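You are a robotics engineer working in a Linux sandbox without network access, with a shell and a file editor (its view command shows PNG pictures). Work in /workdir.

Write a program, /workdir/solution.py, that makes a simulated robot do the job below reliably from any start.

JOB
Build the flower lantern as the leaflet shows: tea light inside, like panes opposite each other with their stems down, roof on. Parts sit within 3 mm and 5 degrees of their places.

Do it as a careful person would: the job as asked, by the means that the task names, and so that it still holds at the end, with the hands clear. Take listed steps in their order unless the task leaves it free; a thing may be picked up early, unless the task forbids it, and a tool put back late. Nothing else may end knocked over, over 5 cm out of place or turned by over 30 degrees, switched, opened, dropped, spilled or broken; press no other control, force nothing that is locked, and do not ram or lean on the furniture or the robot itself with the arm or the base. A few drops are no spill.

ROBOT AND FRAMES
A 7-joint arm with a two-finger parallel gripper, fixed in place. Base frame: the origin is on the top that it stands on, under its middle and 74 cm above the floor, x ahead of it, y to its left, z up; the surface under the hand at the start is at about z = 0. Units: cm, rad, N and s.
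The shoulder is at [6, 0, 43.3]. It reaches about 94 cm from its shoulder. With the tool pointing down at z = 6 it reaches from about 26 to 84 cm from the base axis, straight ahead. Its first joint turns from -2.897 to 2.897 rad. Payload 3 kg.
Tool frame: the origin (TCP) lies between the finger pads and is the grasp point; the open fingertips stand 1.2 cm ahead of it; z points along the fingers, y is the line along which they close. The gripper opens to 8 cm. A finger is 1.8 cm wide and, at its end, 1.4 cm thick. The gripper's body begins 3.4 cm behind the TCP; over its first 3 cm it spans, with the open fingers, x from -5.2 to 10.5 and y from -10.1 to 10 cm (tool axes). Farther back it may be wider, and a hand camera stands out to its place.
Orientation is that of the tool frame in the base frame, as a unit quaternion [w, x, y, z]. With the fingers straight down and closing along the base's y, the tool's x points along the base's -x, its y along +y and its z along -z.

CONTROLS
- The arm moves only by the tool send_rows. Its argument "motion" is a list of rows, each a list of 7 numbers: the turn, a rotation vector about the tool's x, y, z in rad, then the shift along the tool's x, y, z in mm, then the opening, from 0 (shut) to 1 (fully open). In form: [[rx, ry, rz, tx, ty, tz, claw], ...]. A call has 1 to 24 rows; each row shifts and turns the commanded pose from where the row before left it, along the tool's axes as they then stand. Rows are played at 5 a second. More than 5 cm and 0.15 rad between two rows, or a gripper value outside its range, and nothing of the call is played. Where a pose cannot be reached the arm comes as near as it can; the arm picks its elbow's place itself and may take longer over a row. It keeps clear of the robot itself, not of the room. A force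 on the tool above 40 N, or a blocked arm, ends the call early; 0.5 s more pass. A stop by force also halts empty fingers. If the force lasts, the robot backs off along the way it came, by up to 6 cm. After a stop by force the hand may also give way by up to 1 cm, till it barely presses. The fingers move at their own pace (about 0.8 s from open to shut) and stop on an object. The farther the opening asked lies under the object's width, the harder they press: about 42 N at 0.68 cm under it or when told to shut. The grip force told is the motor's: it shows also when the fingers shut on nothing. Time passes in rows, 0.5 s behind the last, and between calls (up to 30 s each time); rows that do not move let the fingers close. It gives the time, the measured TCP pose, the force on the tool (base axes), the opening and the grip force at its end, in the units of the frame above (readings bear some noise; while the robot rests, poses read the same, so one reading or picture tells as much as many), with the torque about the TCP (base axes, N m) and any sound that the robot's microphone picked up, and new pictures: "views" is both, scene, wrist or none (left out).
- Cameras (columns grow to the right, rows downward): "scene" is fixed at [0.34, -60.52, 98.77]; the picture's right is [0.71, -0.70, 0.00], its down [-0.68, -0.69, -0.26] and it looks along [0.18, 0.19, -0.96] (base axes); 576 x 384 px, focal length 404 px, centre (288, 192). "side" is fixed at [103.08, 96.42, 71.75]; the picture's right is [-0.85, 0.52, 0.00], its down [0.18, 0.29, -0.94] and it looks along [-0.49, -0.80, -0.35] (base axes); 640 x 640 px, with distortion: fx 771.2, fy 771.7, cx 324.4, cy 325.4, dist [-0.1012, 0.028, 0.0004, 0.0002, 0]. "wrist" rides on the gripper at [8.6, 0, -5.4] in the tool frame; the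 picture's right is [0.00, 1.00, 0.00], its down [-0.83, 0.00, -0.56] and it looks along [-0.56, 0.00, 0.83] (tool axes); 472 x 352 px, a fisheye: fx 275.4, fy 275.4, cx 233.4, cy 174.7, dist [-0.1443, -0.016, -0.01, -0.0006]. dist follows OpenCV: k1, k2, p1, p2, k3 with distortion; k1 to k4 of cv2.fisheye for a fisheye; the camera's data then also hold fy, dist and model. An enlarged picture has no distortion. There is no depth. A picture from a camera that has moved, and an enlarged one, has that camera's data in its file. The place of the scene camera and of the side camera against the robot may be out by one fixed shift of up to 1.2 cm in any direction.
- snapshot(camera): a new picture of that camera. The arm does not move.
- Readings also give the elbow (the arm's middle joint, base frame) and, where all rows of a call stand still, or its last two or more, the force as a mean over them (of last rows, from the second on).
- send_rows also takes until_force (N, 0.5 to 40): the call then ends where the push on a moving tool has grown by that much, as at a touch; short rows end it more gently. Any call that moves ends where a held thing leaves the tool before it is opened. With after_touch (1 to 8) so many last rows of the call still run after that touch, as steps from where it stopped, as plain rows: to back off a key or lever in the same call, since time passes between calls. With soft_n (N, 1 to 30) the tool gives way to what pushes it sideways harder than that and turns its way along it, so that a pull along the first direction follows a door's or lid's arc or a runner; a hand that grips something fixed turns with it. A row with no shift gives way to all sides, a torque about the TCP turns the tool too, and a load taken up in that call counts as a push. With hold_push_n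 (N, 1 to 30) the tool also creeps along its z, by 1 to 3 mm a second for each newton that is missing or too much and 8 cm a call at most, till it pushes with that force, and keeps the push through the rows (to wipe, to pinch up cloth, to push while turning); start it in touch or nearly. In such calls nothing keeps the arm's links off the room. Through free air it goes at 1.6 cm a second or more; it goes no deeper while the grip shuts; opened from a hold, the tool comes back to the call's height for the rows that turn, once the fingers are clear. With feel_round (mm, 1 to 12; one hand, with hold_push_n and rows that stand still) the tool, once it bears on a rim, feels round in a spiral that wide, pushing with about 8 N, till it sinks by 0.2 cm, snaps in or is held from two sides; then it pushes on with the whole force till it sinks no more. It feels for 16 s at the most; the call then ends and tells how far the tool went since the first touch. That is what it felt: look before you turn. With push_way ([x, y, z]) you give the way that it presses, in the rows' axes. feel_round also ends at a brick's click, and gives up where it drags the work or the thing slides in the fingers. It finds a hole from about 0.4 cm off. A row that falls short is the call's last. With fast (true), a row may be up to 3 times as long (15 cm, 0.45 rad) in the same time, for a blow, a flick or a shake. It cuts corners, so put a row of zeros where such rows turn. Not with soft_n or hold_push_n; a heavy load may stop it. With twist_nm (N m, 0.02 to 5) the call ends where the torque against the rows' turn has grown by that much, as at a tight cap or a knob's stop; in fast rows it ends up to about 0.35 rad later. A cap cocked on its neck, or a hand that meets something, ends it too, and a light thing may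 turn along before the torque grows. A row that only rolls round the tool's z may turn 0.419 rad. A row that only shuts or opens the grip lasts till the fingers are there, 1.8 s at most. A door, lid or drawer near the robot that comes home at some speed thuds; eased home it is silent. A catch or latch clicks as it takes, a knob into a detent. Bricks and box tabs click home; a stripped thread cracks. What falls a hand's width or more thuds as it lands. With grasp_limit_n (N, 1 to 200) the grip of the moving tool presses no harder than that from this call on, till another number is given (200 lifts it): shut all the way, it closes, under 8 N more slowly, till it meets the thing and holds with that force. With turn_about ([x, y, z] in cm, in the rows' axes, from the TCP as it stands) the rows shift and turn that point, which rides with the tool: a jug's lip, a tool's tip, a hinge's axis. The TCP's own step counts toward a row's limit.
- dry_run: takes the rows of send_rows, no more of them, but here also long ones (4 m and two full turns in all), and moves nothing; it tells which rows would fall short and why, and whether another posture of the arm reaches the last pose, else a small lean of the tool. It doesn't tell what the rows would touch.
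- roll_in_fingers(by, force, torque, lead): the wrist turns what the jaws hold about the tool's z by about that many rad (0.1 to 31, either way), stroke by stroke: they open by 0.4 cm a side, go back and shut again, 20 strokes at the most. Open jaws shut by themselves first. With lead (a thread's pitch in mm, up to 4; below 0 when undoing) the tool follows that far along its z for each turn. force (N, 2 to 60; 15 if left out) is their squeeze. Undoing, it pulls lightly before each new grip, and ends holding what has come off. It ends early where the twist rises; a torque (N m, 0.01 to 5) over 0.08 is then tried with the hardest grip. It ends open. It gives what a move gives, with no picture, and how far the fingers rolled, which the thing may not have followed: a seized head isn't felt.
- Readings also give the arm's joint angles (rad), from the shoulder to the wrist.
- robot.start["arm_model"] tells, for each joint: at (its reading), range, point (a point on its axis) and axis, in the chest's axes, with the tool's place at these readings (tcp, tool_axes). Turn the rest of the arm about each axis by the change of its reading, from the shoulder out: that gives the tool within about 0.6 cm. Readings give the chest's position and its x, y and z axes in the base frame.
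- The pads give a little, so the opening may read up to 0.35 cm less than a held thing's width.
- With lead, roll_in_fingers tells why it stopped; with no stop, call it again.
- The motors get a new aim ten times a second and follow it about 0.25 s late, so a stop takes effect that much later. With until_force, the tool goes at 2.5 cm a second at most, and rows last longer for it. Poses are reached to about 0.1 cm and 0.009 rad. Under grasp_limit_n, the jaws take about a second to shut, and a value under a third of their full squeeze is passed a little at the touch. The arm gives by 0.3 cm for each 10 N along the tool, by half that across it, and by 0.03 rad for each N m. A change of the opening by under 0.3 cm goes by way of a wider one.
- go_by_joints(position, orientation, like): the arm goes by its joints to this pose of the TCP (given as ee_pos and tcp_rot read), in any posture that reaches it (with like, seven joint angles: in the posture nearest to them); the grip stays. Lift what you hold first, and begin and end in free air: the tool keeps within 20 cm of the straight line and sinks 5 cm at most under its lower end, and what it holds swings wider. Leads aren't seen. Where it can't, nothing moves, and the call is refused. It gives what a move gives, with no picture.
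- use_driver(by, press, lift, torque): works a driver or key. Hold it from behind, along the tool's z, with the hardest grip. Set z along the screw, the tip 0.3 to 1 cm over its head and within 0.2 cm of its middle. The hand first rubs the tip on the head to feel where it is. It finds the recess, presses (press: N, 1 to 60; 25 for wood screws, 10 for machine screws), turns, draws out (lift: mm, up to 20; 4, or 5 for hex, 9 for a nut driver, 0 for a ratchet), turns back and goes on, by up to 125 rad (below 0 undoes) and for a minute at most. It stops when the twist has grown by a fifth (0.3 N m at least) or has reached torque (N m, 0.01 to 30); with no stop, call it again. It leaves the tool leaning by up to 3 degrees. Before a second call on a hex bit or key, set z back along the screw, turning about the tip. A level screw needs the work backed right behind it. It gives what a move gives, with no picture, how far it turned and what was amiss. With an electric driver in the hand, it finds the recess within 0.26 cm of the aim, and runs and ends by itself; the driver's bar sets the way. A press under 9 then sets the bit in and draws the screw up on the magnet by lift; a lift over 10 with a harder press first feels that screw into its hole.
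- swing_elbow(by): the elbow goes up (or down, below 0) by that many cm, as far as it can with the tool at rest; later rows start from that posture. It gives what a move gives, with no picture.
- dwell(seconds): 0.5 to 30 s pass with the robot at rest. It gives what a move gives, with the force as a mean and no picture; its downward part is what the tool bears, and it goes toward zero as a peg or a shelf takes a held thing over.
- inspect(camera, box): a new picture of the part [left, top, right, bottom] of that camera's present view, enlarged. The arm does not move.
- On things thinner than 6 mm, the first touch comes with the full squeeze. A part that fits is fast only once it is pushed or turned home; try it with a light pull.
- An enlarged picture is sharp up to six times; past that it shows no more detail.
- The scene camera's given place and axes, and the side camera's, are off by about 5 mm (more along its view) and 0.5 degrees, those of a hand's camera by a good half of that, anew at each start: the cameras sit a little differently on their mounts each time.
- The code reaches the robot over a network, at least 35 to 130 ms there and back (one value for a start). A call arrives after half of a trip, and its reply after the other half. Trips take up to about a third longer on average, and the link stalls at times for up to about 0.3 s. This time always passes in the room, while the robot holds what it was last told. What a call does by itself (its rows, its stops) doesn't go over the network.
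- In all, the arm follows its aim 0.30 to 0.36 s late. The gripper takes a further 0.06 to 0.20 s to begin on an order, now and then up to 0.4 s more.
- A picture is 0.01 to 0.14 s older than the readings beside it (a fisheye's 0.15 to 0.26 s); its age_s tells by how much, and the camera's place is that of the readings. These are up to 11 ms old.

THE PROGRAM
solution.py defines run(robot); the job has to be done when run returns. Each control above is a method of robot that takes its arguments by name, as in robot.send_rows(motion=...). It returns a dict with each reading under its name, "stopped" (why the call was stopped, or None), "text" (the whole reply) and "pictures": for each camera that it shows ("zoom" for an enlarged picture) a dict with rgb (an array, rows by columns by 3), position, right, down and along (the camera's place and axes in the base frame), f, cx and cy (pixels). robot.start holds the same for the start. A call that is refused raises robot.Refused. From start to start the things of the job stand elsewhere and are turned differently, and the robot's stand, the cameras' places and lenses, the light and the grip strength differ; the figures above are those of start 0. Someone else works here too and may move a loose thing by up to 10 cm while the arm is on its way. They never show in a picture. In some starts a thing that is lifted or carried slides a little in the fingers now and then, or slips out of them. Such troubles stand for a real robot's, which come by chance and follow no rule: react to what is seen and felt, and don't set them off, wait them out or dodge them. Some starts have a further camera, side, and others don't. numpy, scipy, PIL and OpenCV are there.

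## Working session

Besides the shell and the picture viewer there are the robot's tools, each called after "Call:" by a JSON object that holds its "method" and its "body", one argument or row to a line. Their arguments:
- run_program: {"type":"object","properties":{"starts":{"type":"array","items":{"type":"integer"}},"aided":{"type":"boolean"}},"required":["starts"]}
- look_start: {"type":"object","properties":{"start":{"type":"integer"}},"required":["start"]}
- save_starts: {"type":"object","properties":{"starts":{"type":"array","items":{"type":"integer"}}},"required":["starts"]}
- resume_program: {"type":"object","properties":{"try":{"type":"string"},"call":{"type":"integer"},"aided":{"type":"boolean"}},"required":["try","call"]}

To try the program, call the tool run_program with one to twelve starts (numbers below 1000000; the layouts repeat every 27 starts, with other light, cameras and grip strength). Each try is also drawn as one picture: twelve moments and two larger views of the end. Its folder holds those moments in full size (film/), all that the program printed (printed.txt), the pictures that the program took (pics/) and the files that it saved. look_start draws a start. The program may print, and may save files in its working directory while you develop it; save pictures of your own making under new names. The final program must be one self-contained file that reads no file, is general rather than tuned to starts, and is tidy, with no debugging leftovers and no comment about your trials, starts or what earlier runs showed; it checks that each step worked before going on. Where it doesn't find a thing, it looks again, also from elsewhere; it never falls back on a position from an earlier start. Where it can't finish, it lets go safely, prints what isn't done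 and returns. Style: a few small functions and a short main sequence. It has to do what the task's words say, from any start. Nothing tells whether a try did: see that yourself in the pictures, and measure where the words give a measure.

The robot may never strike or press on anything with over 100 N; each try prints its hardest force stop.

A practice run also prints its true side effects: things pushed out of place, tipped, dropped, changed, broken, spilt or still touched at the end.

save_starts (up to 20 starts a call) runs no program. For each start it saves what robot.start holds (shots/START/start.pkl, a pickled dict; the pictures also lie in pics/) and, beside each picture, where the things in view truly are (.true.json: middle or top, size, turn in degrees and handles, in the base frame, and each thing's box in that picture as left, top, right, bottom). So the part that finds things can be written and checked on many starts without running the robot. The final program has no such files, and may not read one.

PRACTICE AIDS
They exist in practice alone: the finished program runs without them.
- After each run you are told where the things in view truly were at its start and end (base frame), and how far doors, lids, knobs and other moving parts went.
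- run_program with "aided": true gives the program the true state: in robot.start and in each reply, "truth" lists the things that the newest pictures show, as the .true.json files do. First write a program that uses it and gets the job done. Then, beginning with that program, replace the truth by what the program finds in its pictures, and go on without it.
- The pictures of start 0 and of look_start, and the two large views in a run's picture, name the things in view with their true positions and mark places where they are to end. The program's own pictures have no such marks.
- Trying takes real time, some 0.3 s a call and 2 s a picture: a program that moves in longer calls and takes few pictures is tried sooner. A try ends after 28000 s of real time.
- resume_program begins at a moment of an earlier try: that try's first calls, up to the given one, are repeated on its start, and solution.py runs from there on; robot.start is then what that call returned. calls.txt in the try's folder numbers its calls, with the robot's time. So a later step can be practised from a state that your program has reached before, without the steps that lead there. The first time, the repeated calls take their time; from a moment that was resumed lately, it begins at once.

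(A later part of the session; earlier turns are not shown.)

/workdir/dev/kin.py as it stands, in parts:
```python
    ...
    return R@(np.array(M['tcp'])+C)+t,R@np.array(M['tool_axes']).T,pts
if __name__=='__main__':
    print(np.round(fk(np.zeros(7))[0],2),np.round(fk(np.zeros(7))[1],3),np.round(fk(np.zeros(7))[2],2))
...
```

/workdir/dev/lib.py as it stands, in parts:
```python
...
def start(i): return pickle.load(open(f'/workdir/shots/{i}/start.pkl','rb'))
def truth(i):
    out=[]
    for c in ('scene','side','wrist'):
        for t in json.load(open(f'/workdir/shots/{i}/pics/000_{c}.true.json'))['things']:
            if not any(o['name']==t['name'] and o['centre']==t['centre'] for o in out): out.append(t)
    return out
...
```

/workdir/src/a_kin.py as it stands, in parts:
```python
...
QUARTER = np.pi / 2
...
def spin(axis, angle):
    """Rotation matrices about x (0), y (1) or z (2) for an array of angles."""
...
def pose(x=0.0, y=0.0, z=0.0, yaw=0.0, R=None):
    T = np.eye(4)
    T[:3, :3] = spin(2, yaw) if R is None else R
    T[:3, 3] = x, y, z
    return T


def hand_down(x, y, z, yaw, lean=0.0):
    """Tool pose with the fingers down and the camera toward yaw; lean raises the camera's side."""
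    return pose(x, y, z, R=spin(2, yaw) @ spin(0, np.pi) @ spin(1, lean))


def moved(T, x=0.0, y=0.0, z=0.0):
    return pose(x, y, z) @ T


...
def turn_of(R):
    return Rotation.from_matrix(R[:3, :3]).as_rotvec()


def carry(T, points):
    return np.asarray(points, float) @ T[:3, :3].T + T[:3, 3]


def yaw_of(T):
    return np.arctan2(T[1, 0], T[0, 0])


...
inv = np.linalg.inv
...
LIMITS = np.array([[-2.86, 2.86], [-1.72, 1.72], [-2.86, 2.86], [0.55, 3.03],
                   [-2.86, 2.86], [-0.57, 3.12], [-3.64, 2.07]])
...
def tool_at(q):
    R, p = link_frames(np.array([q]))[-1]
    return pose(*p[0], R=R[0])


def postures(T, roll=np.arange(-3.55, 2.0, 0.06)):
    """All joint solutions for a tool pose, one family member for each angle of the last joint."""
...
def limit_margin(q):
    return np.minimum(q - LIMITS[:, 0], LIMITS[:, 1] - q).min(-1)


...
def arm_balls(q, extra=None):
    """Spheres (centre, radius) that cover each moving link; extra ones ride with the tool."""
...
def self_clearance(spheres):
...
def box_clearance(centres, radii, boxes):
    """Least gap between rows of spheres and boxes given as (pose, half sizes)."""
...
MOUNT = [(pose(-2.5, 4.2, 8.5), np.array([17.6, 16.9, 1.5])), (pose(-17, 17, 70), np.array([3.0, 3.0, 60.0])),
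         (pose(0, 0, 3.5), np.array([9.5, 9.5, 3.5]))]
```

View /workdir/dev/a.png

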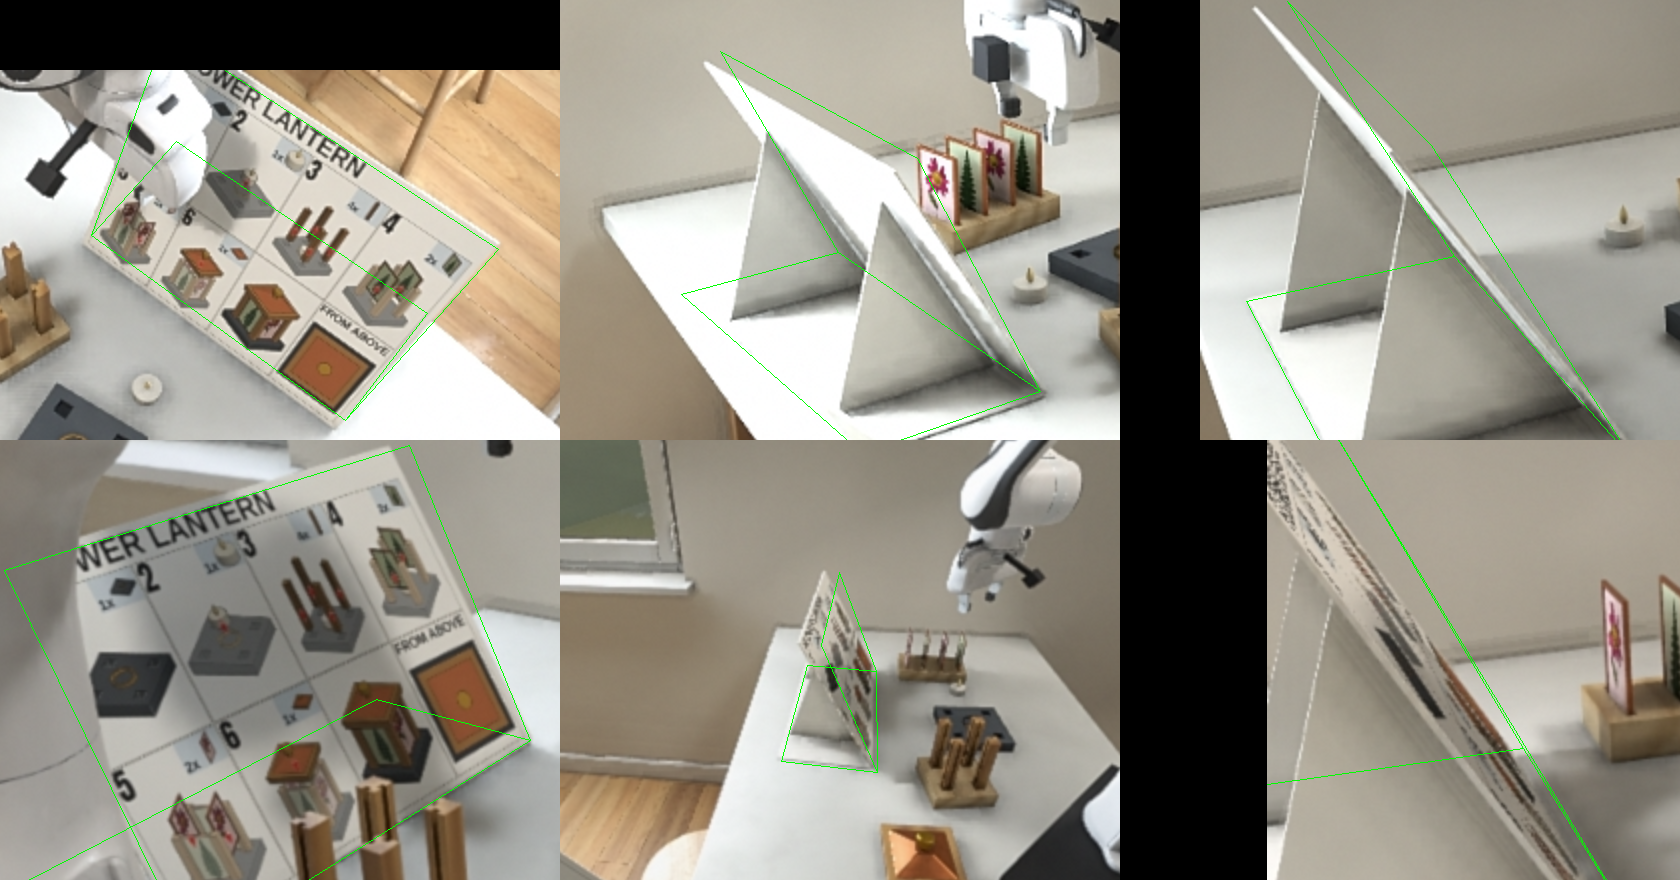

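```bash
cd /workdir; cat > src/b_arm.py <<'E'


# ---------------------------------------------------------------- planning

class Trouble(Exception):
    """A step didn't work."""


def clearance(q, boxes, extra=None):
    """Least gap (cm) of the arm to itself, its mount, the table and the boxes, for rows of joint angles."""
    spheres = arm_balls(q, extra)
    centres = np.concatenate([spheres[i][0] for i in (3, 4, 5, 6)], 1)
    radii = np.concatenate([spheres[i][1] for i in (3, 4, 5, 6)])
    room = np.minimum(box_clearance(centres, radii, MOUNT + boxes), (centres[..., 2] - radii).min(1))
    return np.minimum(self_clearance(spheres), room)


def rank_postures(way, boxes, extra=None):
    """Postures for the first pose of a short way, each with its least margin along the way, the best first."""
    first = q = postures(way[0])
    margin = np.full(len(q), np.inf)
    for T in way:
        options = postures(T)
        if not len(options) or not len(q):
            return first[:0], margin[:0]
        jumps = np.linalg.norm(q[:, None] - options, axis=-1)
        q = options[jumps.argmin(1)]
        free = np.minimum(limit_margin(options), clearance(options, boxes, extra) / 12)[jumps.argmin(1)]
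        margin = np.minimum(margin, np.where(jumps.min(1) < 0.7, free, -1))
    order = np.argsort(-margin)
    return first[order], margin[order]


def between(a, b, step=0.04):
    return np.linspace(a, b, int(np.abs(b - a).max() / step) + 2)


def joint_path(start, goal, boxes, extra, rng, gap=3.0):
    """Postures that lead from start to goal along straight, clear lines in joint space (RRT-connect)."""
    ends = np.array([start, goal])
    end_gaps = np.minimum(clearance(ends, boxes, extra) - 0.4, gap)

    def clear(a, b):
        q = between(a, b)
        need = np.minimum((end_gaps + 2 * np.linalg.norm(q[:, None] - ends, axis=-1)).min(1), gap)
        return all((clearance(q[k::3], boxes, extra) >= need[k::3]).all() for k in (1, 0, 2) if len(q) > k)

    def shorten(path):
        out, i = [path[0]], 0
        while i < len(path) - 1:
            i = next(j for j in range(len(path) - 1, i, -1) if j == i + 1 or clear(path[i], path[j]))
            out.append(path[i])
        return out

    def grow(tree, target, stride):
        chain = min(tree, key=lambda c: np.linalg.norm(c[-1] - target))
        distance = np.linalg.norm(target - chain[-1])
        q = chain[-1] + (target - chain[-1]) * min(1, stride / max(distance, 1e-9))
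        if clear(chain[-1], q):
            tree.append(chain + [q])
            return tree[-1]

    if clear(start, goal):
        return [goal]
    trees, found = [[[start]], [[goal]]], []
    for n in range(1500):
        target = start + (goal - start) * rng.random() + rng.normal(0, 0.3 + n / 1000, 7)
        ours = grow(trees[n % 2], np.clip(target, LIMITS[:, 0] + 0.05, LIMITS[:, 1] - 0.05), rng.uniform(0.2, 1.5))
        theirs = ours and grow(trees[1 - n % 2], ours[-1], np.inf)
        if theirs:
            path = ours + theirs[-2::-1]
            found.append(shorten(path[::-1] if n % 2 else path))
        if len(found) >= 4 or found and n > 200:
            return min(found, key=lambda p: np.linalg.norm(np.diff(p, axis=0), axis=1).sum())[1:]
    raise Trouble("no clear path")


# ---------------------------------------------------------------- moving

class Arm:
    """The robot, with the pose that it was last told (aim) and the pose that it reads (at)."""

    def __init__(self, robot):
        self.robot, self.opening, self.rng = robot, 8.0, np.random.default_rng(0)
        self.read(robot.start)
        self.aim = self.at

    def read(self, reply):
        self.reply, self.q, self.width = reply, np.array(reply["joint angles"]), reply["width"]
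        self.at = pose(*reply["ee_pos"], R=Rotation.from_quat(np.roll(reply["tcp_rot"], -1)).as_matrix())
        self.force = np.array(reply["contact_force"])
        return reply

    def send(self, rows, **options):
        """Play rows of (turn, shift in cm); tells whether they ran to their end."""
        for i in range(0, len(rows), 24):
            motion = [[*map(float, r[:3]), *map(float, 10 * r[3:]), self.opening / 8] for r in rows[i:i + 24]]
            if self.read(self.robot.send_rows(motion=motion, **options))["stopped"]:
                self.aim = self.at
                return False
        return True

    def line(self, T, step=2.0, rest=1, **options):
        """Go straight to a pose, by step cm a row; tells whether it got there without a stop."""
        turn, shift, R = turn_of(inv(self.aim) @ T), T[:3, 3] - self.aim[:3, 3], self.aim[:3, :3]
        n = int(max(np.linalg.norm(shift) / step, np.linalg.norm(turn) / 0.1)) + 1
        rows = [np.r_[turn / n, shift / n @ R @ Rotation.from_rotvec(turn * i / n).as_matrix()] for i in range(n)]
        self.aim = T
        return self.send(rows + [np.zeros(6)] * rest, **options)

    def grip(self, opening, **options):
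        self.opening = opening
        self.send([np.zeros(6)], **options)
        return self.width

    def by_joints(self, q):
        T = tool_at(q)
        self.read(self.robot.go_by_joints(position=T[:3, 3].tolist(), like=[float(v) for v in q],
                                          orientation=np.roll(Rotation.from_matrix(T[:3, :3]).as_quat(), 1).tolist()))
        self.aim = T

    def travel(self, goal, boxes, extra=None):
        """Go to a posture on a clear path."""
        for q in joint_path(self.q, goal, boxes, extra, self.rng):
            for via in between(self.q, q, 1.2)[1:]:
                self.by_joints(via)
E
cat > dev/x1.py <<'E'


import pickle, time
np.set_printoptions(precision=3,suppress=True,linewidth=200)
LOG=[]
class Spy:
    def __init__(s,r): s.r=r; s.start=r.start; s.Refused=r.Refused; s.n=0; s.truth=r.start.get('truth')
    def __getattr__(s,name):
        f=getattr(s.r,name)
        def call(**kw):
            s.n+=1
            try: r=f(**kw)
            except s.Refused as e:
                print(s.n,name,'REFUSED',e); raise
            if r.get('truth') and r.get('pictures'): s.truth=r['truth']
            if 'ee_pos' in r:
                extra={k:v for k,v in r.items() if k not in ('text','truth','pictures','time_s','ee_pos','tcp_rot','contact_force','wrist_torque','width','grip_force','joint angles','elbow','chest position','chest axes','stopped') and 'allow' not in k}
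                print(s.n,name[:4],r['time_s'],r['ee_pos'],'F',r['contact_force'],'T',r['wrist_torque'],'w',r['width'],r['grip_force'],'q',np.array(r['joint angles']).round(2),('dq %.3f'%np.abs(np.array(kw['like'])-r['joint angles']).max()) if 'like' in kw else '',r['stopped'] or '',extra or '')
            return r
        return call
def tpose(t): return pose(*t['centre'][:2],t['foot_top_z'][0],np.radians(t['yaw']))
def tbox(t):
    if 'leaflet' in t['name']:
        return (tpose(t)@pose(0,-9.65,0,R=spin(0,np.radians(60)))@pose(0,15.2,-2),np.array([21,15.3,2.3]))
    return (pose(*t['centre'],np.radians(t['yaw'])),np.array(t['size'])/2)
CAM=pose(8.6,0,-5.4,R=np.array([[0,-.8273,-.5616],[1,0,0],[0,-.5616,.8273]]))
def shot(arm,name,pts=None,cam='wrist'):
    p=arm.robot.snapshot(camera=cam)['pictures'][cam]
    LOG.append(dict(name=name,pic=p,T=arm.at,q=arm.q,truth=arm.robot.truth))
    if pts is not None:
        X=np.asarray(pts)-p['position']; x,y,z=X@p['right'],X@p['down'],X@p['along']
        if cam=='wrist':
            r=np.hypot(x,y); t=np.arctan2(r,z); k=p['dist']; s=t*(1+k[0]*t**2+k[1]*t**4+k[2]*t**6+k[3]*t**8)/r
        else: s=1/z
        u,v=x*s*p['f']+p['cx'],y*s*p['f']+p['cy']
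        h,w=p['rgb'].shape[:2]
        box=[int(max(0,u.min()-6)),int(max(0,v.min()-6)),int(min(w,u.max()+6)),int(min(h,v.max()+6))]
        z=arm.robot.inspect(camera=cam,box=box)['pictures']['zoom']
        LOG.append(dict(name=name+'_z',pic=z,T=arm.at,q=arm.q,box=box,truth=arm.robot.truth))
def corners(T,half): return carry(T,np.array([[a,b,c] for a in(-1,1) for b in(-1,1) for c in(-1,1)])*half)
def reach(arm,ways,boxes,extra=None):
    best=[]
    for k,w in enumerate(ways):
        q,m=rank_postures(w,boxes,extra)
        if len(q):
            sc=np.minimum(m,.25)-.02*np.linalg.norm(q-arm.q,axis=1); i=sc.argmax(); best.append((sc[i],m[i],k,q[i]))
    sc,m,k,q=max(best,key=lambda b:b[0]); print('reach margin',m,k)
    return k,q
def view(arm,X,dist,yaws,boxes,elev=1.57-.596):
    ways=[]
    for y in yaws:
        T=hand_down(0,0,0,y,elev-(1.57-.596)); T[:3,3]=np.array(X)-carry(T@CAM,[0,-dist*.15,dist]); ways.append([T])
    k,q=reach(arm,ways,boxes); arm.travel(q,boxes); arm.robot.dwell(seconds=.5) and arm.read(arm.robot.dwell(seconds=.5))
    return yaws[k]
def run(robot):
    try: main(Spy(robot))
    finally: pickle.dump(LOG,open('log.pkl','wb'))
def main(robot):
    arm=Arm(robot)
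    T=robot.start['truth']
    get=lambda n:[t for t in T if n in t['name']]
    boxes=[tbox(t) for t in T]
    base=get('base')[0]; B=tpose(base)
    for k in range(4):
        view(arm,base['centre'],24,[yaw_of(B)+k*QUARTER+.4],boxes); shot(arm,f'base{k}',corners(*tbox(base)))
    for n in ('light','roof','post holder','pane holder'):
        t=get(n)[0]; Tb,h=tbox(t)
        if 'holder' in n: Tb=moved(Tb,z=5.5); h=np.array([h[0]-1,h[1]-1,7])
        y=view(arm,Tb[:3,3],26,list(np.arange(12)*np.pi/6),boxes); shot(arm,n+'0',corners(Tb,h))
        y=view(arm,Tb[:3,3],26,[y+1.3,y-1.3,y+2,y-2],boxes); shot(arm,n+'1',corners(Tb,h))
    P=min(get('grooved'),key=lambda t:np.hypot(t['centre'][0]-6,t['centre'][1])); TP=tpose(P)
    others=[tbox(t) for t in T if t is not P]
    ways=[[hand_down(*TP[:2,3],z,yaw_of(TP)+k*QUARTER) for z in (16,12,16,20,24)] for k in range(4)]
    k,q=reach(arm,ways,others); arm.grip(3.6); arm.travel(q,boxes)
    arm.line(ways[k][0]); shot(arm,'hover',corners(moved(TP,z=12),np.array([1.5,1.5,1.5])))
    arm.line(ways[k][1]); arm.grip(0); shot(arm,'gripped')
    for w in ways[k][2:]: arm.line(w)
    arm.line(moved(ways[k][-1],z=2))
    shot(arm,'held',corners(arm.at@pose(0,0,9),np.array([1.5,1.5,3])))
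E
cat src/a_kin.py src/b_arm.py dev/x1.py > solution.py
```

```text
(no output)
```

Call:
{"method": "run_program", "body": {
  "starts": [9],
  "aided": true
}}

```text
start 9: the program ran to its end; ended at 95 s after 87 calls; force stops 0; side effects: lt post1 is still touched; picture: runs/005_start9/film.png
truly, at the start (base frame, cm): slate lantern base middle [44.7, -35.6, 1.6], turned -166.0 degrees; battery tea light middle [36.8, -6.0, 1.9], turned -24.0 degrees; grooved post middle [18.5, -16.8, 7.2], turned -3.0 degrees; grooved post middle [18.8, -10.8, 7.2], turned 87.0 degrees; grooved post middle [24.5, -17.1, 7.2], turned 87.0 degrees; grooved post middle [24.8, -11.1, 7.2], turned 177.0 degrees; fern pane middle [59.6, -18.2, 6.1], turned 8.0 degrees; daisy pane middle [59.1, -13.9, 6.1], turned 8.0 degrees; fern pane middle [58.5, -9.5, 6.1], turned 8.0 degrees; daisy pane middle [57.9, -5.1, 6.1], turned 8.0 degrees; lantern roof middle [5.8, -24.0, 2.8], turned -4.0 degrees; lantern leaflet middle [38.8, 9.8, 13.3], turned 0.0 degrees; pane holder middle [58.8, -11.7, 1.5], turned 8.0 degrees; post holder middle [21.7, -13.9, 1.5], turned -3.0 degrees
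truly, at the end (base frame, cm): slate lantern base middle [44.7, -35.6, 1.6], turned -166.0 degrees; battery tea light middle [36.8, -6.0, 1.9], turned -24.0 degrees; grooved post middle [18.5, -16.8, 7.2], turned -3.0 degrees; grooved post middle [18.9, -10.8, 11.0], turned 87.0 degrees; grooved post middle [24.5, -17.1, 7.2], turned 87.0 degrees; grooved post middle [24.8, -11.1, 7.2], turned 177.0 degrees; fern pane middle [59.6, -18.2, 6.1], turned 8.0 degrees; daisy pane middle [59.1, -13.9, 6.1], turned 8.0 degrees; fern pane middle [58.5, -9.5, 6.1], turned 8.0 degrees; daisy pane middle [57.9, -5.1, 6.1], turned 8.0 degrees; lantern roof middle [5.8, -24.0, 2.8], turned -4.0 degrees; post holder middle [21.7, -13.9, 1.5], turned -3.0 degrees; lantern leaflet middle [38.8, 9.8, 13.3], turned 0.0 degrees; pane holder middle [58.8, -11.7, 1.5], turned 8.0 degrees
 25.29] F [0.5, -0.7, 0.7] T [0.04, -0.02, 0.0] w 7.99 0.2 q [-1.38  0.85  1.26  2.07 -0.99  1.03 -2.46]   {'mean force': [0.09, 0.03, -0.09]}
69 dwel 79.2 [61.48, -12.42, 25.29] F [1.0, 0.0, 0.1] T [0.01, 0.02, 0.0] w 7.99 0.0 q [-1.38  0.85  1.26  2.07 -0.99  1.03 -2.46]   {'mean force': [-0.14, -0.05, 0.13]}
reach margin -1.0 0
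72 send 80.9 [61.48, -12.42, 25.28] F [-0.5, 0.5, -0.6] T [-0.03, 0.01, -0.03] w 3.61 0.1 q [-1.38  0.85  1.26  2.07 -0.99  1.03 -2.46]   {'mean force': [-0.05, -0.03, 0.0]}
73 go_b 82.7 [57.2, -9.45, 18.57] F [0.4, -0.2, -0.3] T [0.0, 0.01, 0.01] w 3.61 0.1 q [-1.04  0.51  0.81  2.35 -1.61  0.53 -2.45] dq 0.052  
74 go_b 84.5 [43.52, -5.39, 17.87] F [0.5, -0.2, 0.2] T [-0.03, 0.04, 0.01] w 3.61 0.1 q [-0.77  0.22  0.44  2.62 -2.26  0.09 -2.42] dq 0.032  
75 go_b 86.7 [18.84, -10.74, 16.05] F [0.3, -0.6, 0.2] T [0.01, 0.02, 0.02] w 3.61 0.0 q [-0.53  0.12 -0.3   2.89 -2.87 -0.14 -2.62] dq 0.030  
76 send 87.8 [18.85, -10.76, 16.01] F [0.0, -0.1, -1.1] T [0.0, 0.02, -0.02] w 3.61 0.0 q [-0.52  0.13 -0.3   2.89 -2.87 -0.14 -2.62]   {'mean force': [0.17, 0.0, -0.08]}
79 send 89.2 [18.82, -10.8, 14.03] F [-1.1, 0.5, -0.2] T [0.04, 0.0, 0.04] w 3.61 0.2 q [-0.78  0.2  -0.13  2.9  -2.7  -0.06 -2.87]   {'out of reach, approached as far as the arm can': "row 2 (row 2: the arm would meet the robot's body; short by 0.7 cm and 0.0 rad)"}
80 send 90.5 [18.82, -10.8, 14.04] F [-0.2, 0.0, 0.0] T [-0.01, 0.0, 0.0] w 1.73 26.8 q [-0.78  0.2  -0.13  2.9  -2.7  -0.06 -2.87]   {'mean force': [0.0, 0.12, 0.26]}
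82 send 92.3 [18.87, -10.86, 17.85] F [0.4, 0.6, -0.1] T [0.01, -0.03, 0.04] w 1.73 26.8 q [ 0.1   0.07 -0.92  2.9  -2.88 -0.21 -2.6 ]   
83 send 93.2 [18.86, -10.86, 17.84] F [0.1, -0.2, 0.3] T [0.02, 0.03, 0.03] w 1.73 27.1 q [ 0.1   0.07 -0.92  2.9  -2.88 -0.21 -2.6 ]   {'out of reach, approached as far as the arm can': "row 1 (row 1: the arm would meet the robot's body; short by 1.3 cm and 0.0 rad)"}
84 send 94.2 [18.86, -10.86, 17.84] F [0.4, 0.1, -0.3] T [0.0, -0.02, 0.02] w 1.73 26.8 q [ 0.1   0.07 -0.92  2.9  -2.88 -0.21 -2.6 ]   {'out of reach, approached as far as the arm can': "row 1 (row 1: the arm would meet the robot's body; short by 1.3 cm and 0.0 rad)"}
85 send 95.1 [18.86, -10.86, 17.84] F [-0.2, -0.8, 0.1] T [-0.04, 0.01, 0.03] w 1.73 26.9 q [ 0.1   0.07 -0.92  2.9  -2.88 -0.21 -2.6 ]   {'out of reach, approached as far as the arm can': 'row 1 (row 1: joint 5 at its end (1 is at the shoulder); short by 1.0 cm and 0.0 rad)'}
```

```bash
cd /workdir; cat runs/005*/printed.txt | grep -v dwel | cut -c1-260
```

```text
reach margin 0.7909713857850131 0
1 go_b 1.9 [51.87, -20.56, 33.83] F [0.3, -0.5, 0.2] T [0.01, 0.01, 0.0] w 7.99 0.0 q [ 0.97 -0.41 -1.42  2.44 -0.55  0.66 -0.38] dq 0.040  
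2 go_b 3.9 [43.17, -36.78, 18.04] F [0.2, 0.1, -0.5] T [0.0, -0.01, -0.03] w 7.99 0.0 q [ 1.24 -0.8  -2.06  2.23 -1.08  0.81 -0.73] dq 0.014  
reach margin 0.7512495914815521 0
7 go_b 8.3 [44.55, -36.78, 18.01] F [-0.2, 0.5, 0.6] T [0.02, 0.0, 0.0] w 7.99 0.1 q [ 1.23 -0.9  -2.01  2.18 -1.14  0.89 -1.47] dq 0.010  
8 go_b 10.2 [45.84, -37.12, 18.07] F [0.1, -0.3, 0.4] T [-0.05, 0.01, 0.01] w 7.99 0.0 q [ 1.24 -0.98 -1.97  2.14 -1.2   0.96 -2.23] dq 0.009  
reach margin 0.8184892595784916 0
13 go_b 15.1 [46.05, -38.93, 37.91] F [0.8, 0.0, 0.5] T [0.02, -0.01, -0.04] w 7.99 0.0 q [ 0.94 -0.4  -1.65  2.16 -0.47  0.9  -1.1 ] dq 0.009  
14 go_b 17.6 [50.05, -34.21, 37.65] F [0.4, 0.6, 0.3] T [0.0, -0.04, 0.01] w 7.99 0.0 q [ 0.6   0.15 -1.29  2.19  0.23  0.83  0.04] dq 0.045  
15 go_b 20.0 [46.24, -34.49, 18.03] F [0.2, 0.3, 0.7] T [-0.03, -0.01, 0.0] w 7.99 0.1 q [ 0.35  0.75 -1.02  2.21  1.01  0.76  1.13] dq 0.006  
reach margin 0.7066250210264915 0
20 go_b 24.4 [44.34, -34.32, 17.53] F [0.0, 0.3, -0.2] T [0.01, 0.02, -0.02] w 7.99 0.1 q [ 0.25  0.64 -0.92  2.26  0.87  0.67  0.4 ] dq 0.011  
21 go_b 26.3 [43.53, -34.12, 18.04] F [0.2, 0.4, 1.0] T [-0.01, -0.04, -0.02] w 7.99 0.0 q [ 0.12  0.52 -0.79  2.32  0.72  0.56 -0.31] dq 0.006  
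reach margin 0.2479531865771678 11
26 go_b 31.2 [41.56, -23.34, 29.31] F [-0.6, -0.2, 0.3] T [0.04, -0.01, 0.0] w 7.99 0.0 q [ 0.58 -0.24 -1.18  2.55 -0.33  0.8  -1.14] dq 0.032  
27 go_b 33.6 [39.19, -7.34, 20.19] F [-0.1, 0.0, 0.3] T [0.0, -0.01, 0.0] w 7.99 0.0 q [ 1.11 -0.98 -1.64  2.78 -1.4   1.   -1.94] dq 0.051  
reach margin 0.21923356424011287 0
32 go_b 38.6 [38.79, -4.05, 20.24] F [0.8, 0.9, 0.1] T [0.0, -0.04, -0.03] w 7.99 0.1 q [ 1.17 -1.02 -1.62  2.81 -1.42  1.03 -3.14] dq 0.043  
reach margin 0.17258196466629216 2
37 go_b 43.1 [32.6, -25.5, 22.2] F [0.1, -0.7, -0.3] T [0.01, 0.0, -0.05] w 7.99 0.1 q [ 0.55 -0.37 -1.61  2.79 -2.06  0.28 -3.11] dq 0.052  
38 go_b 45.1 [7.16, -21.58, 21.1] F [-0.1, -0.1, -0.1] T [-0.03, -0.01, 0.01] w 7.99 0.1 q [-0.11  0.16 -1.57  2.79 -2.69 -0.39 -3.14] dq 0.052  
reach margin 0.14637284477554113 1
43 go_b 49.3 [7.72, -23.19, 21.15] F [0.1, 0.0, 0.7] T [0.01, -0.03, -0.01] w 7.99 0.1 q [-0.23  0.21 -1.43  2.74 -2.63 -0.42 -2.53] dq 0.088  
44 go_b 51.3 [8.49, -24.68, 21.08] F [0.0, 0.3, 0.0] T [0.02, 0.0, 0.03] w 7.99 0.1 q [-0.43  0.19 -1.18  2.68 -2.7  -0.43 -1.75] dq 0.004  
reach margin 0.04895927849356119 3
49 go_b 56.1 [20.27, -17.15, 23.69] F [-0.4, 0.8, -0.7] T [0.0, -0.03, -0.05] w 7.99 0.0 q [-0.74 -0.04 -0.44  2.76 -2.77 -0.47 -2.18] dq 0.209  
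50 go_b 59.0 [21.71, -11.1, 25.31] F [-0.7, -0.2, -0.3] T [0.02, 0.06, 0.02] w 7.99 0.0 q [-1.52 -0.28  0.75  2.85 -2.76 -0.53 -2.71] dq 0.057  
reach margin 0.03594190115775231 1
55 go_b 63.3 [22.95, -12.18, 25.34] F [0.6, 0.4, -0.4] T [0.04, 0.01, -0.03] w 7.99 0.1 q [-1.65 -0.24  0.88  2.79 -2.78 -0.53 -2.02] dq 0.010  
56 go_b 65.1 [24.39, -13.2, 25.34] F [1.0, -0.9, 0.0] T [0.01, 0.01, -0.01] w 7.99 0.0 q [-1.81 -0.21  1.05  2.74 -2.78 -0.54 -1.35] dq 0.026  
reach margin 0.859586944418568 9
61 go_b 69.8 [54.22, -17.28, 28.79] F [-0.6, 0.2, 0.4] T [-0.03, 0.01, -0.01] w 7.99 0.0 q [-1.52  0.2   1.03  2.45 -1.82  0.14 -1.28] dq 0.100  
62 go_b 72.0 [58.78, -14.41, 25.28] F [-0.4, 0.7, -0.5] T [0.0, -0.04, 0.0] w 7.99 0.1 q [-1.41  0.65  1.17  2.17 -0.82  0.87 -1.29] dq 0.033  
reach margin 0.8853693489997715 0
67 go_b 77.0 [61.49, -12.4, 25.29] F [-0.3, 0.0, -0.3] T [0.0, 0.0, -0.01] w 7.99 0.1 q [-1.38  0.85  1.26  2.07 -0.99  1.03 -2.46] dq 0.019  
reach margin -1.0 0
72 send 80.9 [61.48, -12.42, 25.28] F [-0.5, 0.5, -0.6] T [-0.03, 0.01, -0.03] w 3.61 0.1 q [-1.38  0.85  1.26  2.07 -0.99  1.03 -2.46]   {'mean force': [-0.05, -0.03, 0.0]}
73 go_b 82.7 [57.2, -9.45, 18.57] F [0.4, -0.2, -0.3] T [0.0, 0.01, 0.01] w 3.61 0.1 q [-1.04  0.51  0.81  2.35 -1.61  0.53 -2.45] dq 0.052  
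74 go_b 84.5 [43.52, -5.39, 17.87] F [0.5, -0.2, 0.2] T [-0.03, 0.04, 0.01] w 3.61 0.1 q [-0.77  0.22  0.44  2.62 -2.26  0.09 -2.42] dq 0.032  
75 go_b 86.7 [18.84, -10.74, 16.05] F [0.3, -0.6, 0.2] T [0.01, 0.02, 0.02] w 3.61 0.0 q [-0.53  0.12 -0.3   2.89 -2.87 -0.14 -2.62] dq 0.030  
76 send 87.8 [18.85, -10.76, 16.01] F [0.0, -0.1, -1.1] T [0.0, 0.02, -0.02] w 3.61 0.0 q [-0.52  0.13 -0.3   2.89 -2.87 -0.14 -2.62]   {'mean force': [0.17, 0.0, -0.08]}
79 send 89.2 [18.82, -10.8, 14.03] F [-1.1, 0.5, -0.2] T [0.04, 0.0, 0.04] w 3.61 0.2 q [-0.78  0.2  -0.13  2.9  -2.7  -0.06 -2.87]   {'out of reach, approached as far as the arm can': "row 2 (row 2: the arm would meet the robot's body; short by 0.7 cm and 0.0
80 send 90.5 [18.82, -10.8, 14.04] F [-0.2, 0.0, 0.0] T [-0.01, 0.0, 0.0] w 1.73 26.8 q [-0.78  0.2  -0.13  2.9  -2.7  -0.06 -2.87]   {'mean force': [0.0, 0.12, 0.26]}
82 send 92.3 [18.87, -10.86, 17.85] F [0.4, 0.6, -0.1] T [0.01, -0.03, 0.04] w 1.73 26.8 q [ 0.1   0.07 -0.92  2.9  -2.88 -0.21 -2.6 ]   
83 send 93.2 [18.86, -10.86, 17.84] F [0.1, -0.2, 0.3] T [0.02, 0.03, 0.03] w 1.73 27.1 q [ 0.1   0.07 -0.92  2.9  -2.88 -0.21 -2.6 ]   {'out of reach, approached as far as the arm can': "row 1 (row 1: the arm would meet the robot's body; short by 1.3 cm and 0
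84 send 94.2 [18.86, -10.86, 17.84] F [0.4, 0.1, -0.3] T [0.0, -0.02, 0.02] w 1.73 26.8 q [ 0.1   0.07 -0.92  2.9  -2.88 -0.21 -2.6 ]   {'out of reach, approached as far as the arm can': "row 1 (row 1: the arm would meet the robot's body; short by 1.3 cm and 0
85 send 95.1 [18.86, -10.86, 17.84] F [-0.2, -0.8, 0.1] T [-0.04, 0.01, 0.03] w 1.73 26.9 q [ 0.1   0.07 -0.92  2.9  -2.88 -0.21 -2.6 ]   {'out of reach, approached as far as the arm can': 'row 1 (row 1: joint 5 at its end (1 is at the shoulder); short by 1.0 
```

```bash
cd /workdir; cat > dev/mont.py <<'E'
import pickle,sys,cv2,numpy as np
def montage(ims,cols,path='/workdir/dev/a.png'):
    h=max(i.shape[0] for i in ims);w=max(i.shape[1] for i in ims)
    ims=[cv2.copyMakeBorder(i,0,h-i.shape[0],0,w-i.shape[1],0) for i in ims]
    while len(ims)%cols: ims.append(ims[0]*0)
    cv2.imwrite(path,np.vstack([np.hstack(ims[i:i+cols]) for i in range(0,len(ims),cols)]))
def label(rgb,t):
    im=np.ascontiguousarray(rgb[:,:,::-1]); cv2.putText(im,t,(3,15),0,0.5,(0,0,255),1); return im
if __name__=='__main__':
    L=pickle.load(open(sys.argv[1],'rb'))
    import re
    ims=[label(e['pic']['rgb'],f"{i} {e['name']} f{e['pic']['f']:.0f}") for i,e in enumerate(L) if re.search(sys.argv[2],e['name'])]
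    montage(ims,int(sys.argv[3]) if len(sys.argv)>3 else 4)
E
python3 dev/mont.py runs/005*/log.pkl '_z|gripped|held$'
```

```text
(no output)
```

View /workdir/dev/a.png

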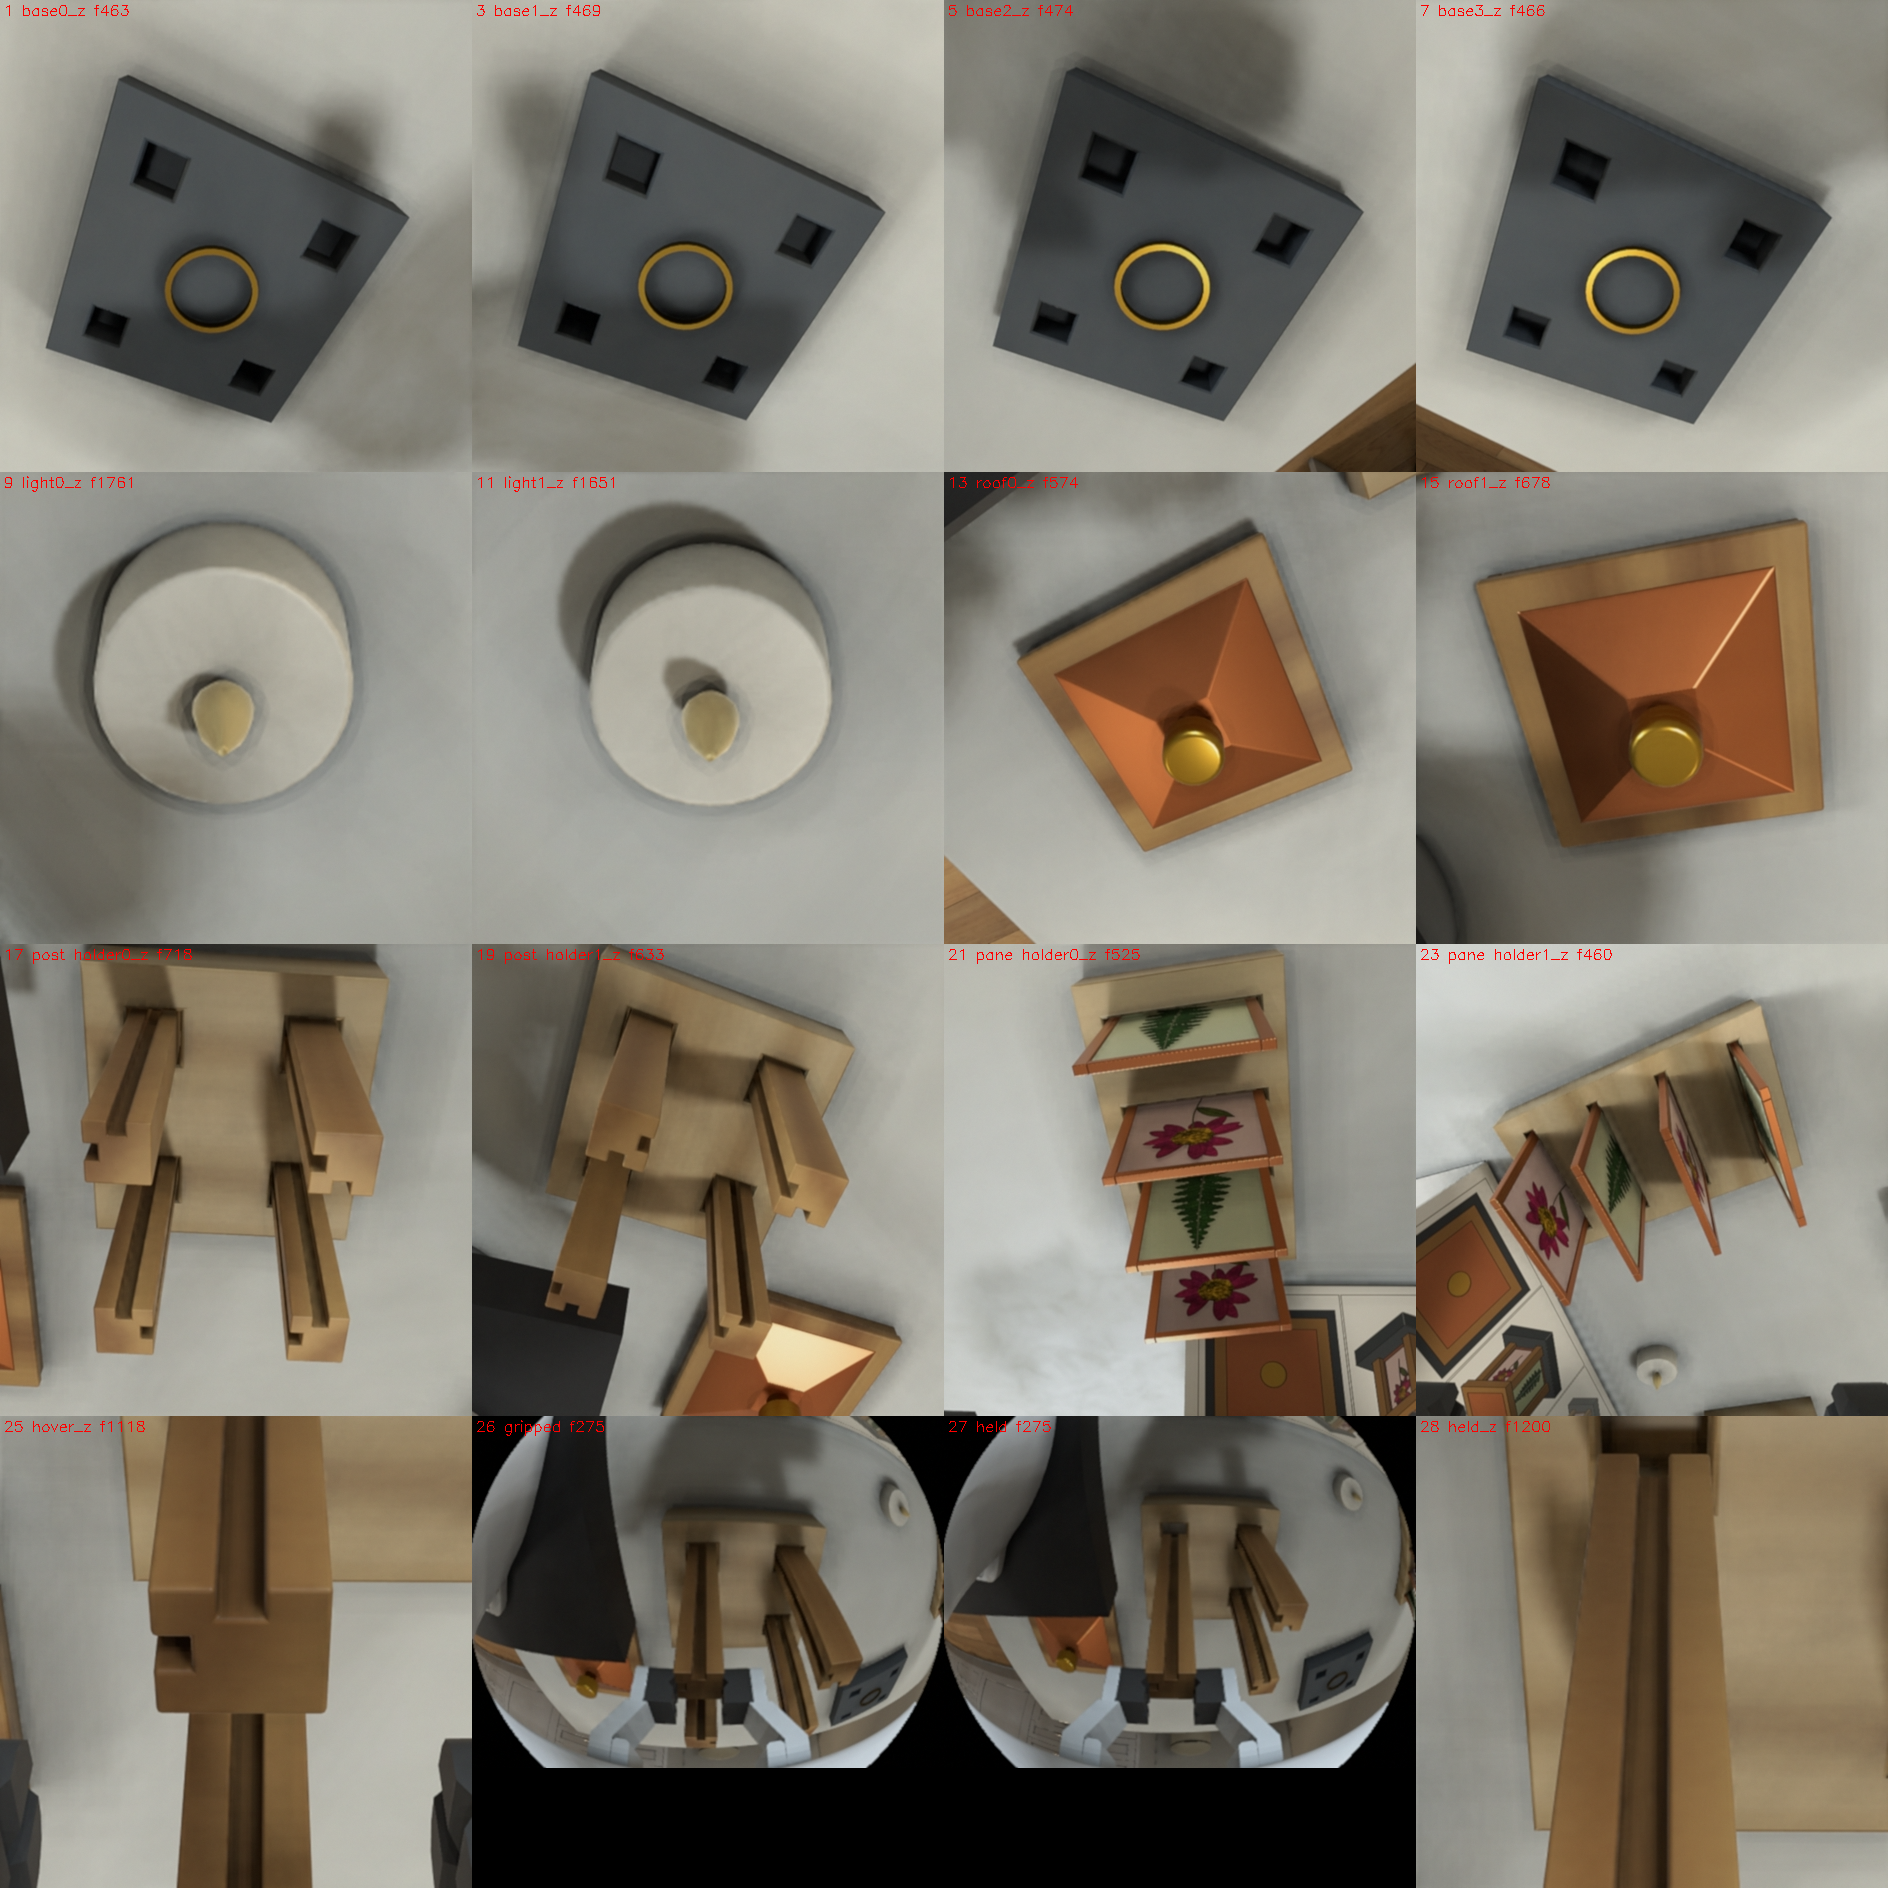

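```bash
cd /workdir; cat > dev/t2.py <<'E'
import sys; sys.path[:0]=['/workdir/dev']
from lib import *
exec(open('/workdir/src/a_kin.py').read()+open('/workdir/src/b_arm.py').read())
np.set_printoptions(precision=2,suppress=True,linewidth=200)
for q in ([-0.78,0.2,-0.13,2.9,-2.7,-0.06,-2.87],[0.1,0.07,-0.92,2.9,-2.88,-0.21,-2.6],[-0.52,0.13,-0.3,2.89,-2.87,-0.14,-2.62]):
    q=np.array([q]); sp=arm_balls(q); print(self_clearance(sp),box_clearance(*sp[6],MOUNT),np.degrees(yaw_of(tool_at(q[0]))))
def tpose(t): return pose(*t['centre'][:2],t['foot_top_z'][0],np.radians(t['yaw']))
def tbox(t): return (pose(*t['centre'],np.radians(t['yaw'])),np.array(t['size'])/2)
for i in (1,3,6,8,9,13,21,26,0):
    T=truth(i)
    P=sorted([t for t in T if 'grooved' in t['name']],key=lambda t:np.hypot(t['centre'][0]-6,t['centre'][1]))
    for n,p in enumerate(P[:3]):
        boxes=[tbox(t) for t in P[:n]]
        line=f'{i:2d} r={np.hypot(p["centre"][0]-6,p["centre"][1]):.1f}'
        for lean in (0,15,30,45):
            b=(-1,)
            for k in range(4):
                for sg in (1,-1):
                    way=[hand_down(*p['centre'][:2],z,np.radians(p['yaw'])+k*QUARTER,sg*np.radians(lean)) for z in (15.5,12)]
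                    q,m=rank_postures(way,boxes)
                    if len(q) and m[0]>b[0]: b=(m[0],self_clearance(arm_balls(q[:1]))[0],q[0][4],sg)
            line+=f' | {lean}: {np.array(b)}'
        print(line)
E
python3 dev/t2.py
```

```text
[1.77] [7.47] 87.16709000547141
[2.18] [11.27] 87.3685375951709
[2.11] [9.39] 87.83556944534178
 1 r=17.6 | 0: [ 0.13  6.12 -2.62  1.  ] | 15: [ 0.15  7.66 -2.69 -1.  ] | 30: [0.12 4.36 1.39 1.  ] | 45: [0.29 7.03 1.13 1.  ]
 1 r=18.6 | 0: [ 0.16  2.3  -2.59  1.  ] | 15: [0.25 3.04 2.6  1.  ] | 30: [ 0.14  1.71 -1.41 -1.  ] | 45: [ 0.16  7.2  -1.21 -1.  ]
 1 r=23.6 | 0: [0.26 5.96 2.42 1.  ] | 15: [0.17 7.24 2.41 1.  ] | 30: [ 0.29 10.3   1.29  1.  ] | 45: [ 0.45 11.65 -1.01 -1.  ]
 3 r=17.6 | 0: [0.13 6.1  2.62 1.  ] | 15: [ 0.16  7.64 -2.69 -1.  ] | 30: [ 0.14  1.63  2.55 -1.  ] | 45: [ 0.28  6.63 -1.12  1.  ]
 3 r=19.0 | 0: [ 0.18  2.99 -2.62  1.  ] | 15: [ 0.25  3.88 -2.6  -1.  ] | 30: [0.15 5.77 1.4  1.  ] | 45: [ 0.17  2.5  -1.37 -1.  ]
 3 r=23.6 | 0: [0.25 5.87 2.51 1.  ] | 15: [ 0.16  7.26  2.59 -1.  ] | 30: [ 0.29  6.21 -1.28  1.  ] | 45: [ 0.45 12.92  0.99  1.  ]
 6 r=17.3 | 0: [ 0.12  6.01 -2.64  1.  ] | 15: [ 0.17  7.46 -2.68 -1.  ] | 30: [ 0.13  2.54  2.72 -1.  ] | 45: [ 0.28  6.11 -1.2  -1.  ]
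 6 r=20.0 | 0: [0.2  4.78 2.58 1.  ] | 15: [ 0.2   5.94 -2.64  1.  ] | 30: [ 0.15  2.04 -1.44 -1.  ] | 45: [0.25 8.17 1.37 1.  ]
 6 r=23.1 | 0: [0.25 5.54 2.57 1.  ] | 15: [0.16 7.16 2.63 1.  ] | 30: [ 0.28  5.68 -1.33  1.  ] | 45: [ 0.44 11.05 -1.06 -1.  ]
 8 r=17.8 | 0: [ 0.14  2.12 -2.62  1.  ] | 15: [ 0.25  3.18  2.61 -1.  ] | 30: [0.1  4.68 1.39 1.  ] | 45: [0.27 6.98 1.27 1.  ]
 8 r=21.4 | 0: [0.24 6.93 2.59 1.  ] | 15: [0.16 7.85 2.69 1.  ] | 30: [0.17 8.78 1.38 1.  ] | 45: [ 0.32  6.92 -1.32 -1.  ]
 8 r=23.3 | 0: [0.25 6.06 2.51 1.  ] | 15: [0.16 6.24 2.62 1.  ] | 30: [0.27 9.97 1.31 1.  ] | 45: [ 0.44 12.48  1.09  1.  ]
 9 r=16.7 | 0: [0.1  2.06 2.65 1.  ] | 15: [ 0.24  3.36 -2.61 -1.  ] | 30: [ 0.04  4.62  2.79 -1.  ] | 45: [ 0.23  4.45 -1.31  1.  ]
 9 r=20.9 | 0: [0.23 5.7  2.61 1.  ] | 15: [0.16 7.52 2.67 1.  ] | 30: [ 0.16  2.47 -1.33 -1.  ] | 45: [ 0.33 10.16  1.24  1.  ]
 9 r=21.8 | 0: [0.25 5.17 2.58 1.  ] | 15: [ 0.16  4.8  -2.5  -1.  ] | 30: [ 0.22  3.96 -1.38 -1.  ] | 45: [ 0.39  9.29 -1.17  1.  ]
13 r=15.9 | 0: [0.08 4.7  2.62 1.  ] | 15: [ 0.19  6.12 -2.65 -1.  ] | 30: [ 0.13  1.63 -2.71 -1.  ] | 45: [0.24 5.09 1.24 1.  ]
13 r=18.8 | 0: [0.17 5.84 2.63 1.  ] | 15: [ 0.21  5.35  2.65 -1.  ] | 30: [0.11 6.09 1.39 1.  ] | 45: [ 0.24  4.5  -1.37 -1.  ]
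13 r=21.7 | 0: [0.25 4.17 2.55 1.  ] | 15: [ 0.16  5.83 -2.63  1.  ] | 30: [0.23 8.28 1.3  1.  ] | 45: [ 0.39 10.89  1.08  1.  ]
21 r=15.7 | 0: [0.08 1.68 2.64 1.  ] | 15: [ 0.22  3.65 -2.62 -1.  ] | 30: [ 0.04  4.69 -2.81 -1.  ] | 45: [0.18 4.98 1.36 1.  ]
21 r=20.4 | 0: [ 0.21  4.43 -2.57  1.  ] | 15: [ 0.16  6.26 -2.61 -1.  ] | 30: [ 0.17  2.36 -1.43 -1.  ] | 45: [ 0.33  7.56 -1.22 -1.  ]
21 r=20.4 | 0: [0.21 4.31 2.56 1.  ] | 15: [ 0.16  6.15  2.4  -1.  ] | 30: [ 0.17  2.66 -1.37 -1.  ] | 45: [0.33 9.61 1.19 1.  ]
26 r=19.0 | 0: [0.18 7.87 2.62 1.  ] | 15: [ 0.25  3.96 -2.61  1.  ] | 30: [ 0.15  1.82 -1.45 -1.  ] | 45: [ 0.32  7.18 -1.22 -1.  ]
26 r=22.1 | 0: [0.26 7.31 2.57 1.  ] | 15: [ 0.16  3.74  2.61 -1.  ] | 30: [ 0.17  3.44 -1.38  1.  ] | 45: [ 0.32 10.81  1.31  1.  ]
26 r=24.6 | 0: [0.25 7.2  2.43 1.  ] | 15: [ 0.16  7.55 -2.57  1.  ] | 30: [ 0.32  6.76 -1.35  1.  ] | 45: [ 0.47 11.92 -1.07 -1.  ]
 0 r=26.7 | 0: [ 0.28 13.46  2.57  1.  ] | 15: [ 0.3   9.29  2.5  -1.  ] | 30: [ 0.35  7.47 -1.41 -1.  ] | 45: [ 0.5  12.17 -1.15 -1.  ]
 0 r=30.5 | 0: [ 0.22 15.48 -2.62  1.  ] | 15: [ 0.29 13.92  1.42  1.  ] | 30: [ 0.43 17.72  1.31  1.  ] | 45: [ 0.56 16.37  1.12  1.  ]
 0 r=31.7 | 0: [ 0.21 11.87  1.35  1.  ] | 15: [ 0.35  7.45 -1.44  1.  ] | 30: [ 0.48 11.85 -1.22  1.  ] | 45: [ 0.56 19.48 -0.53  1.  ]
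```

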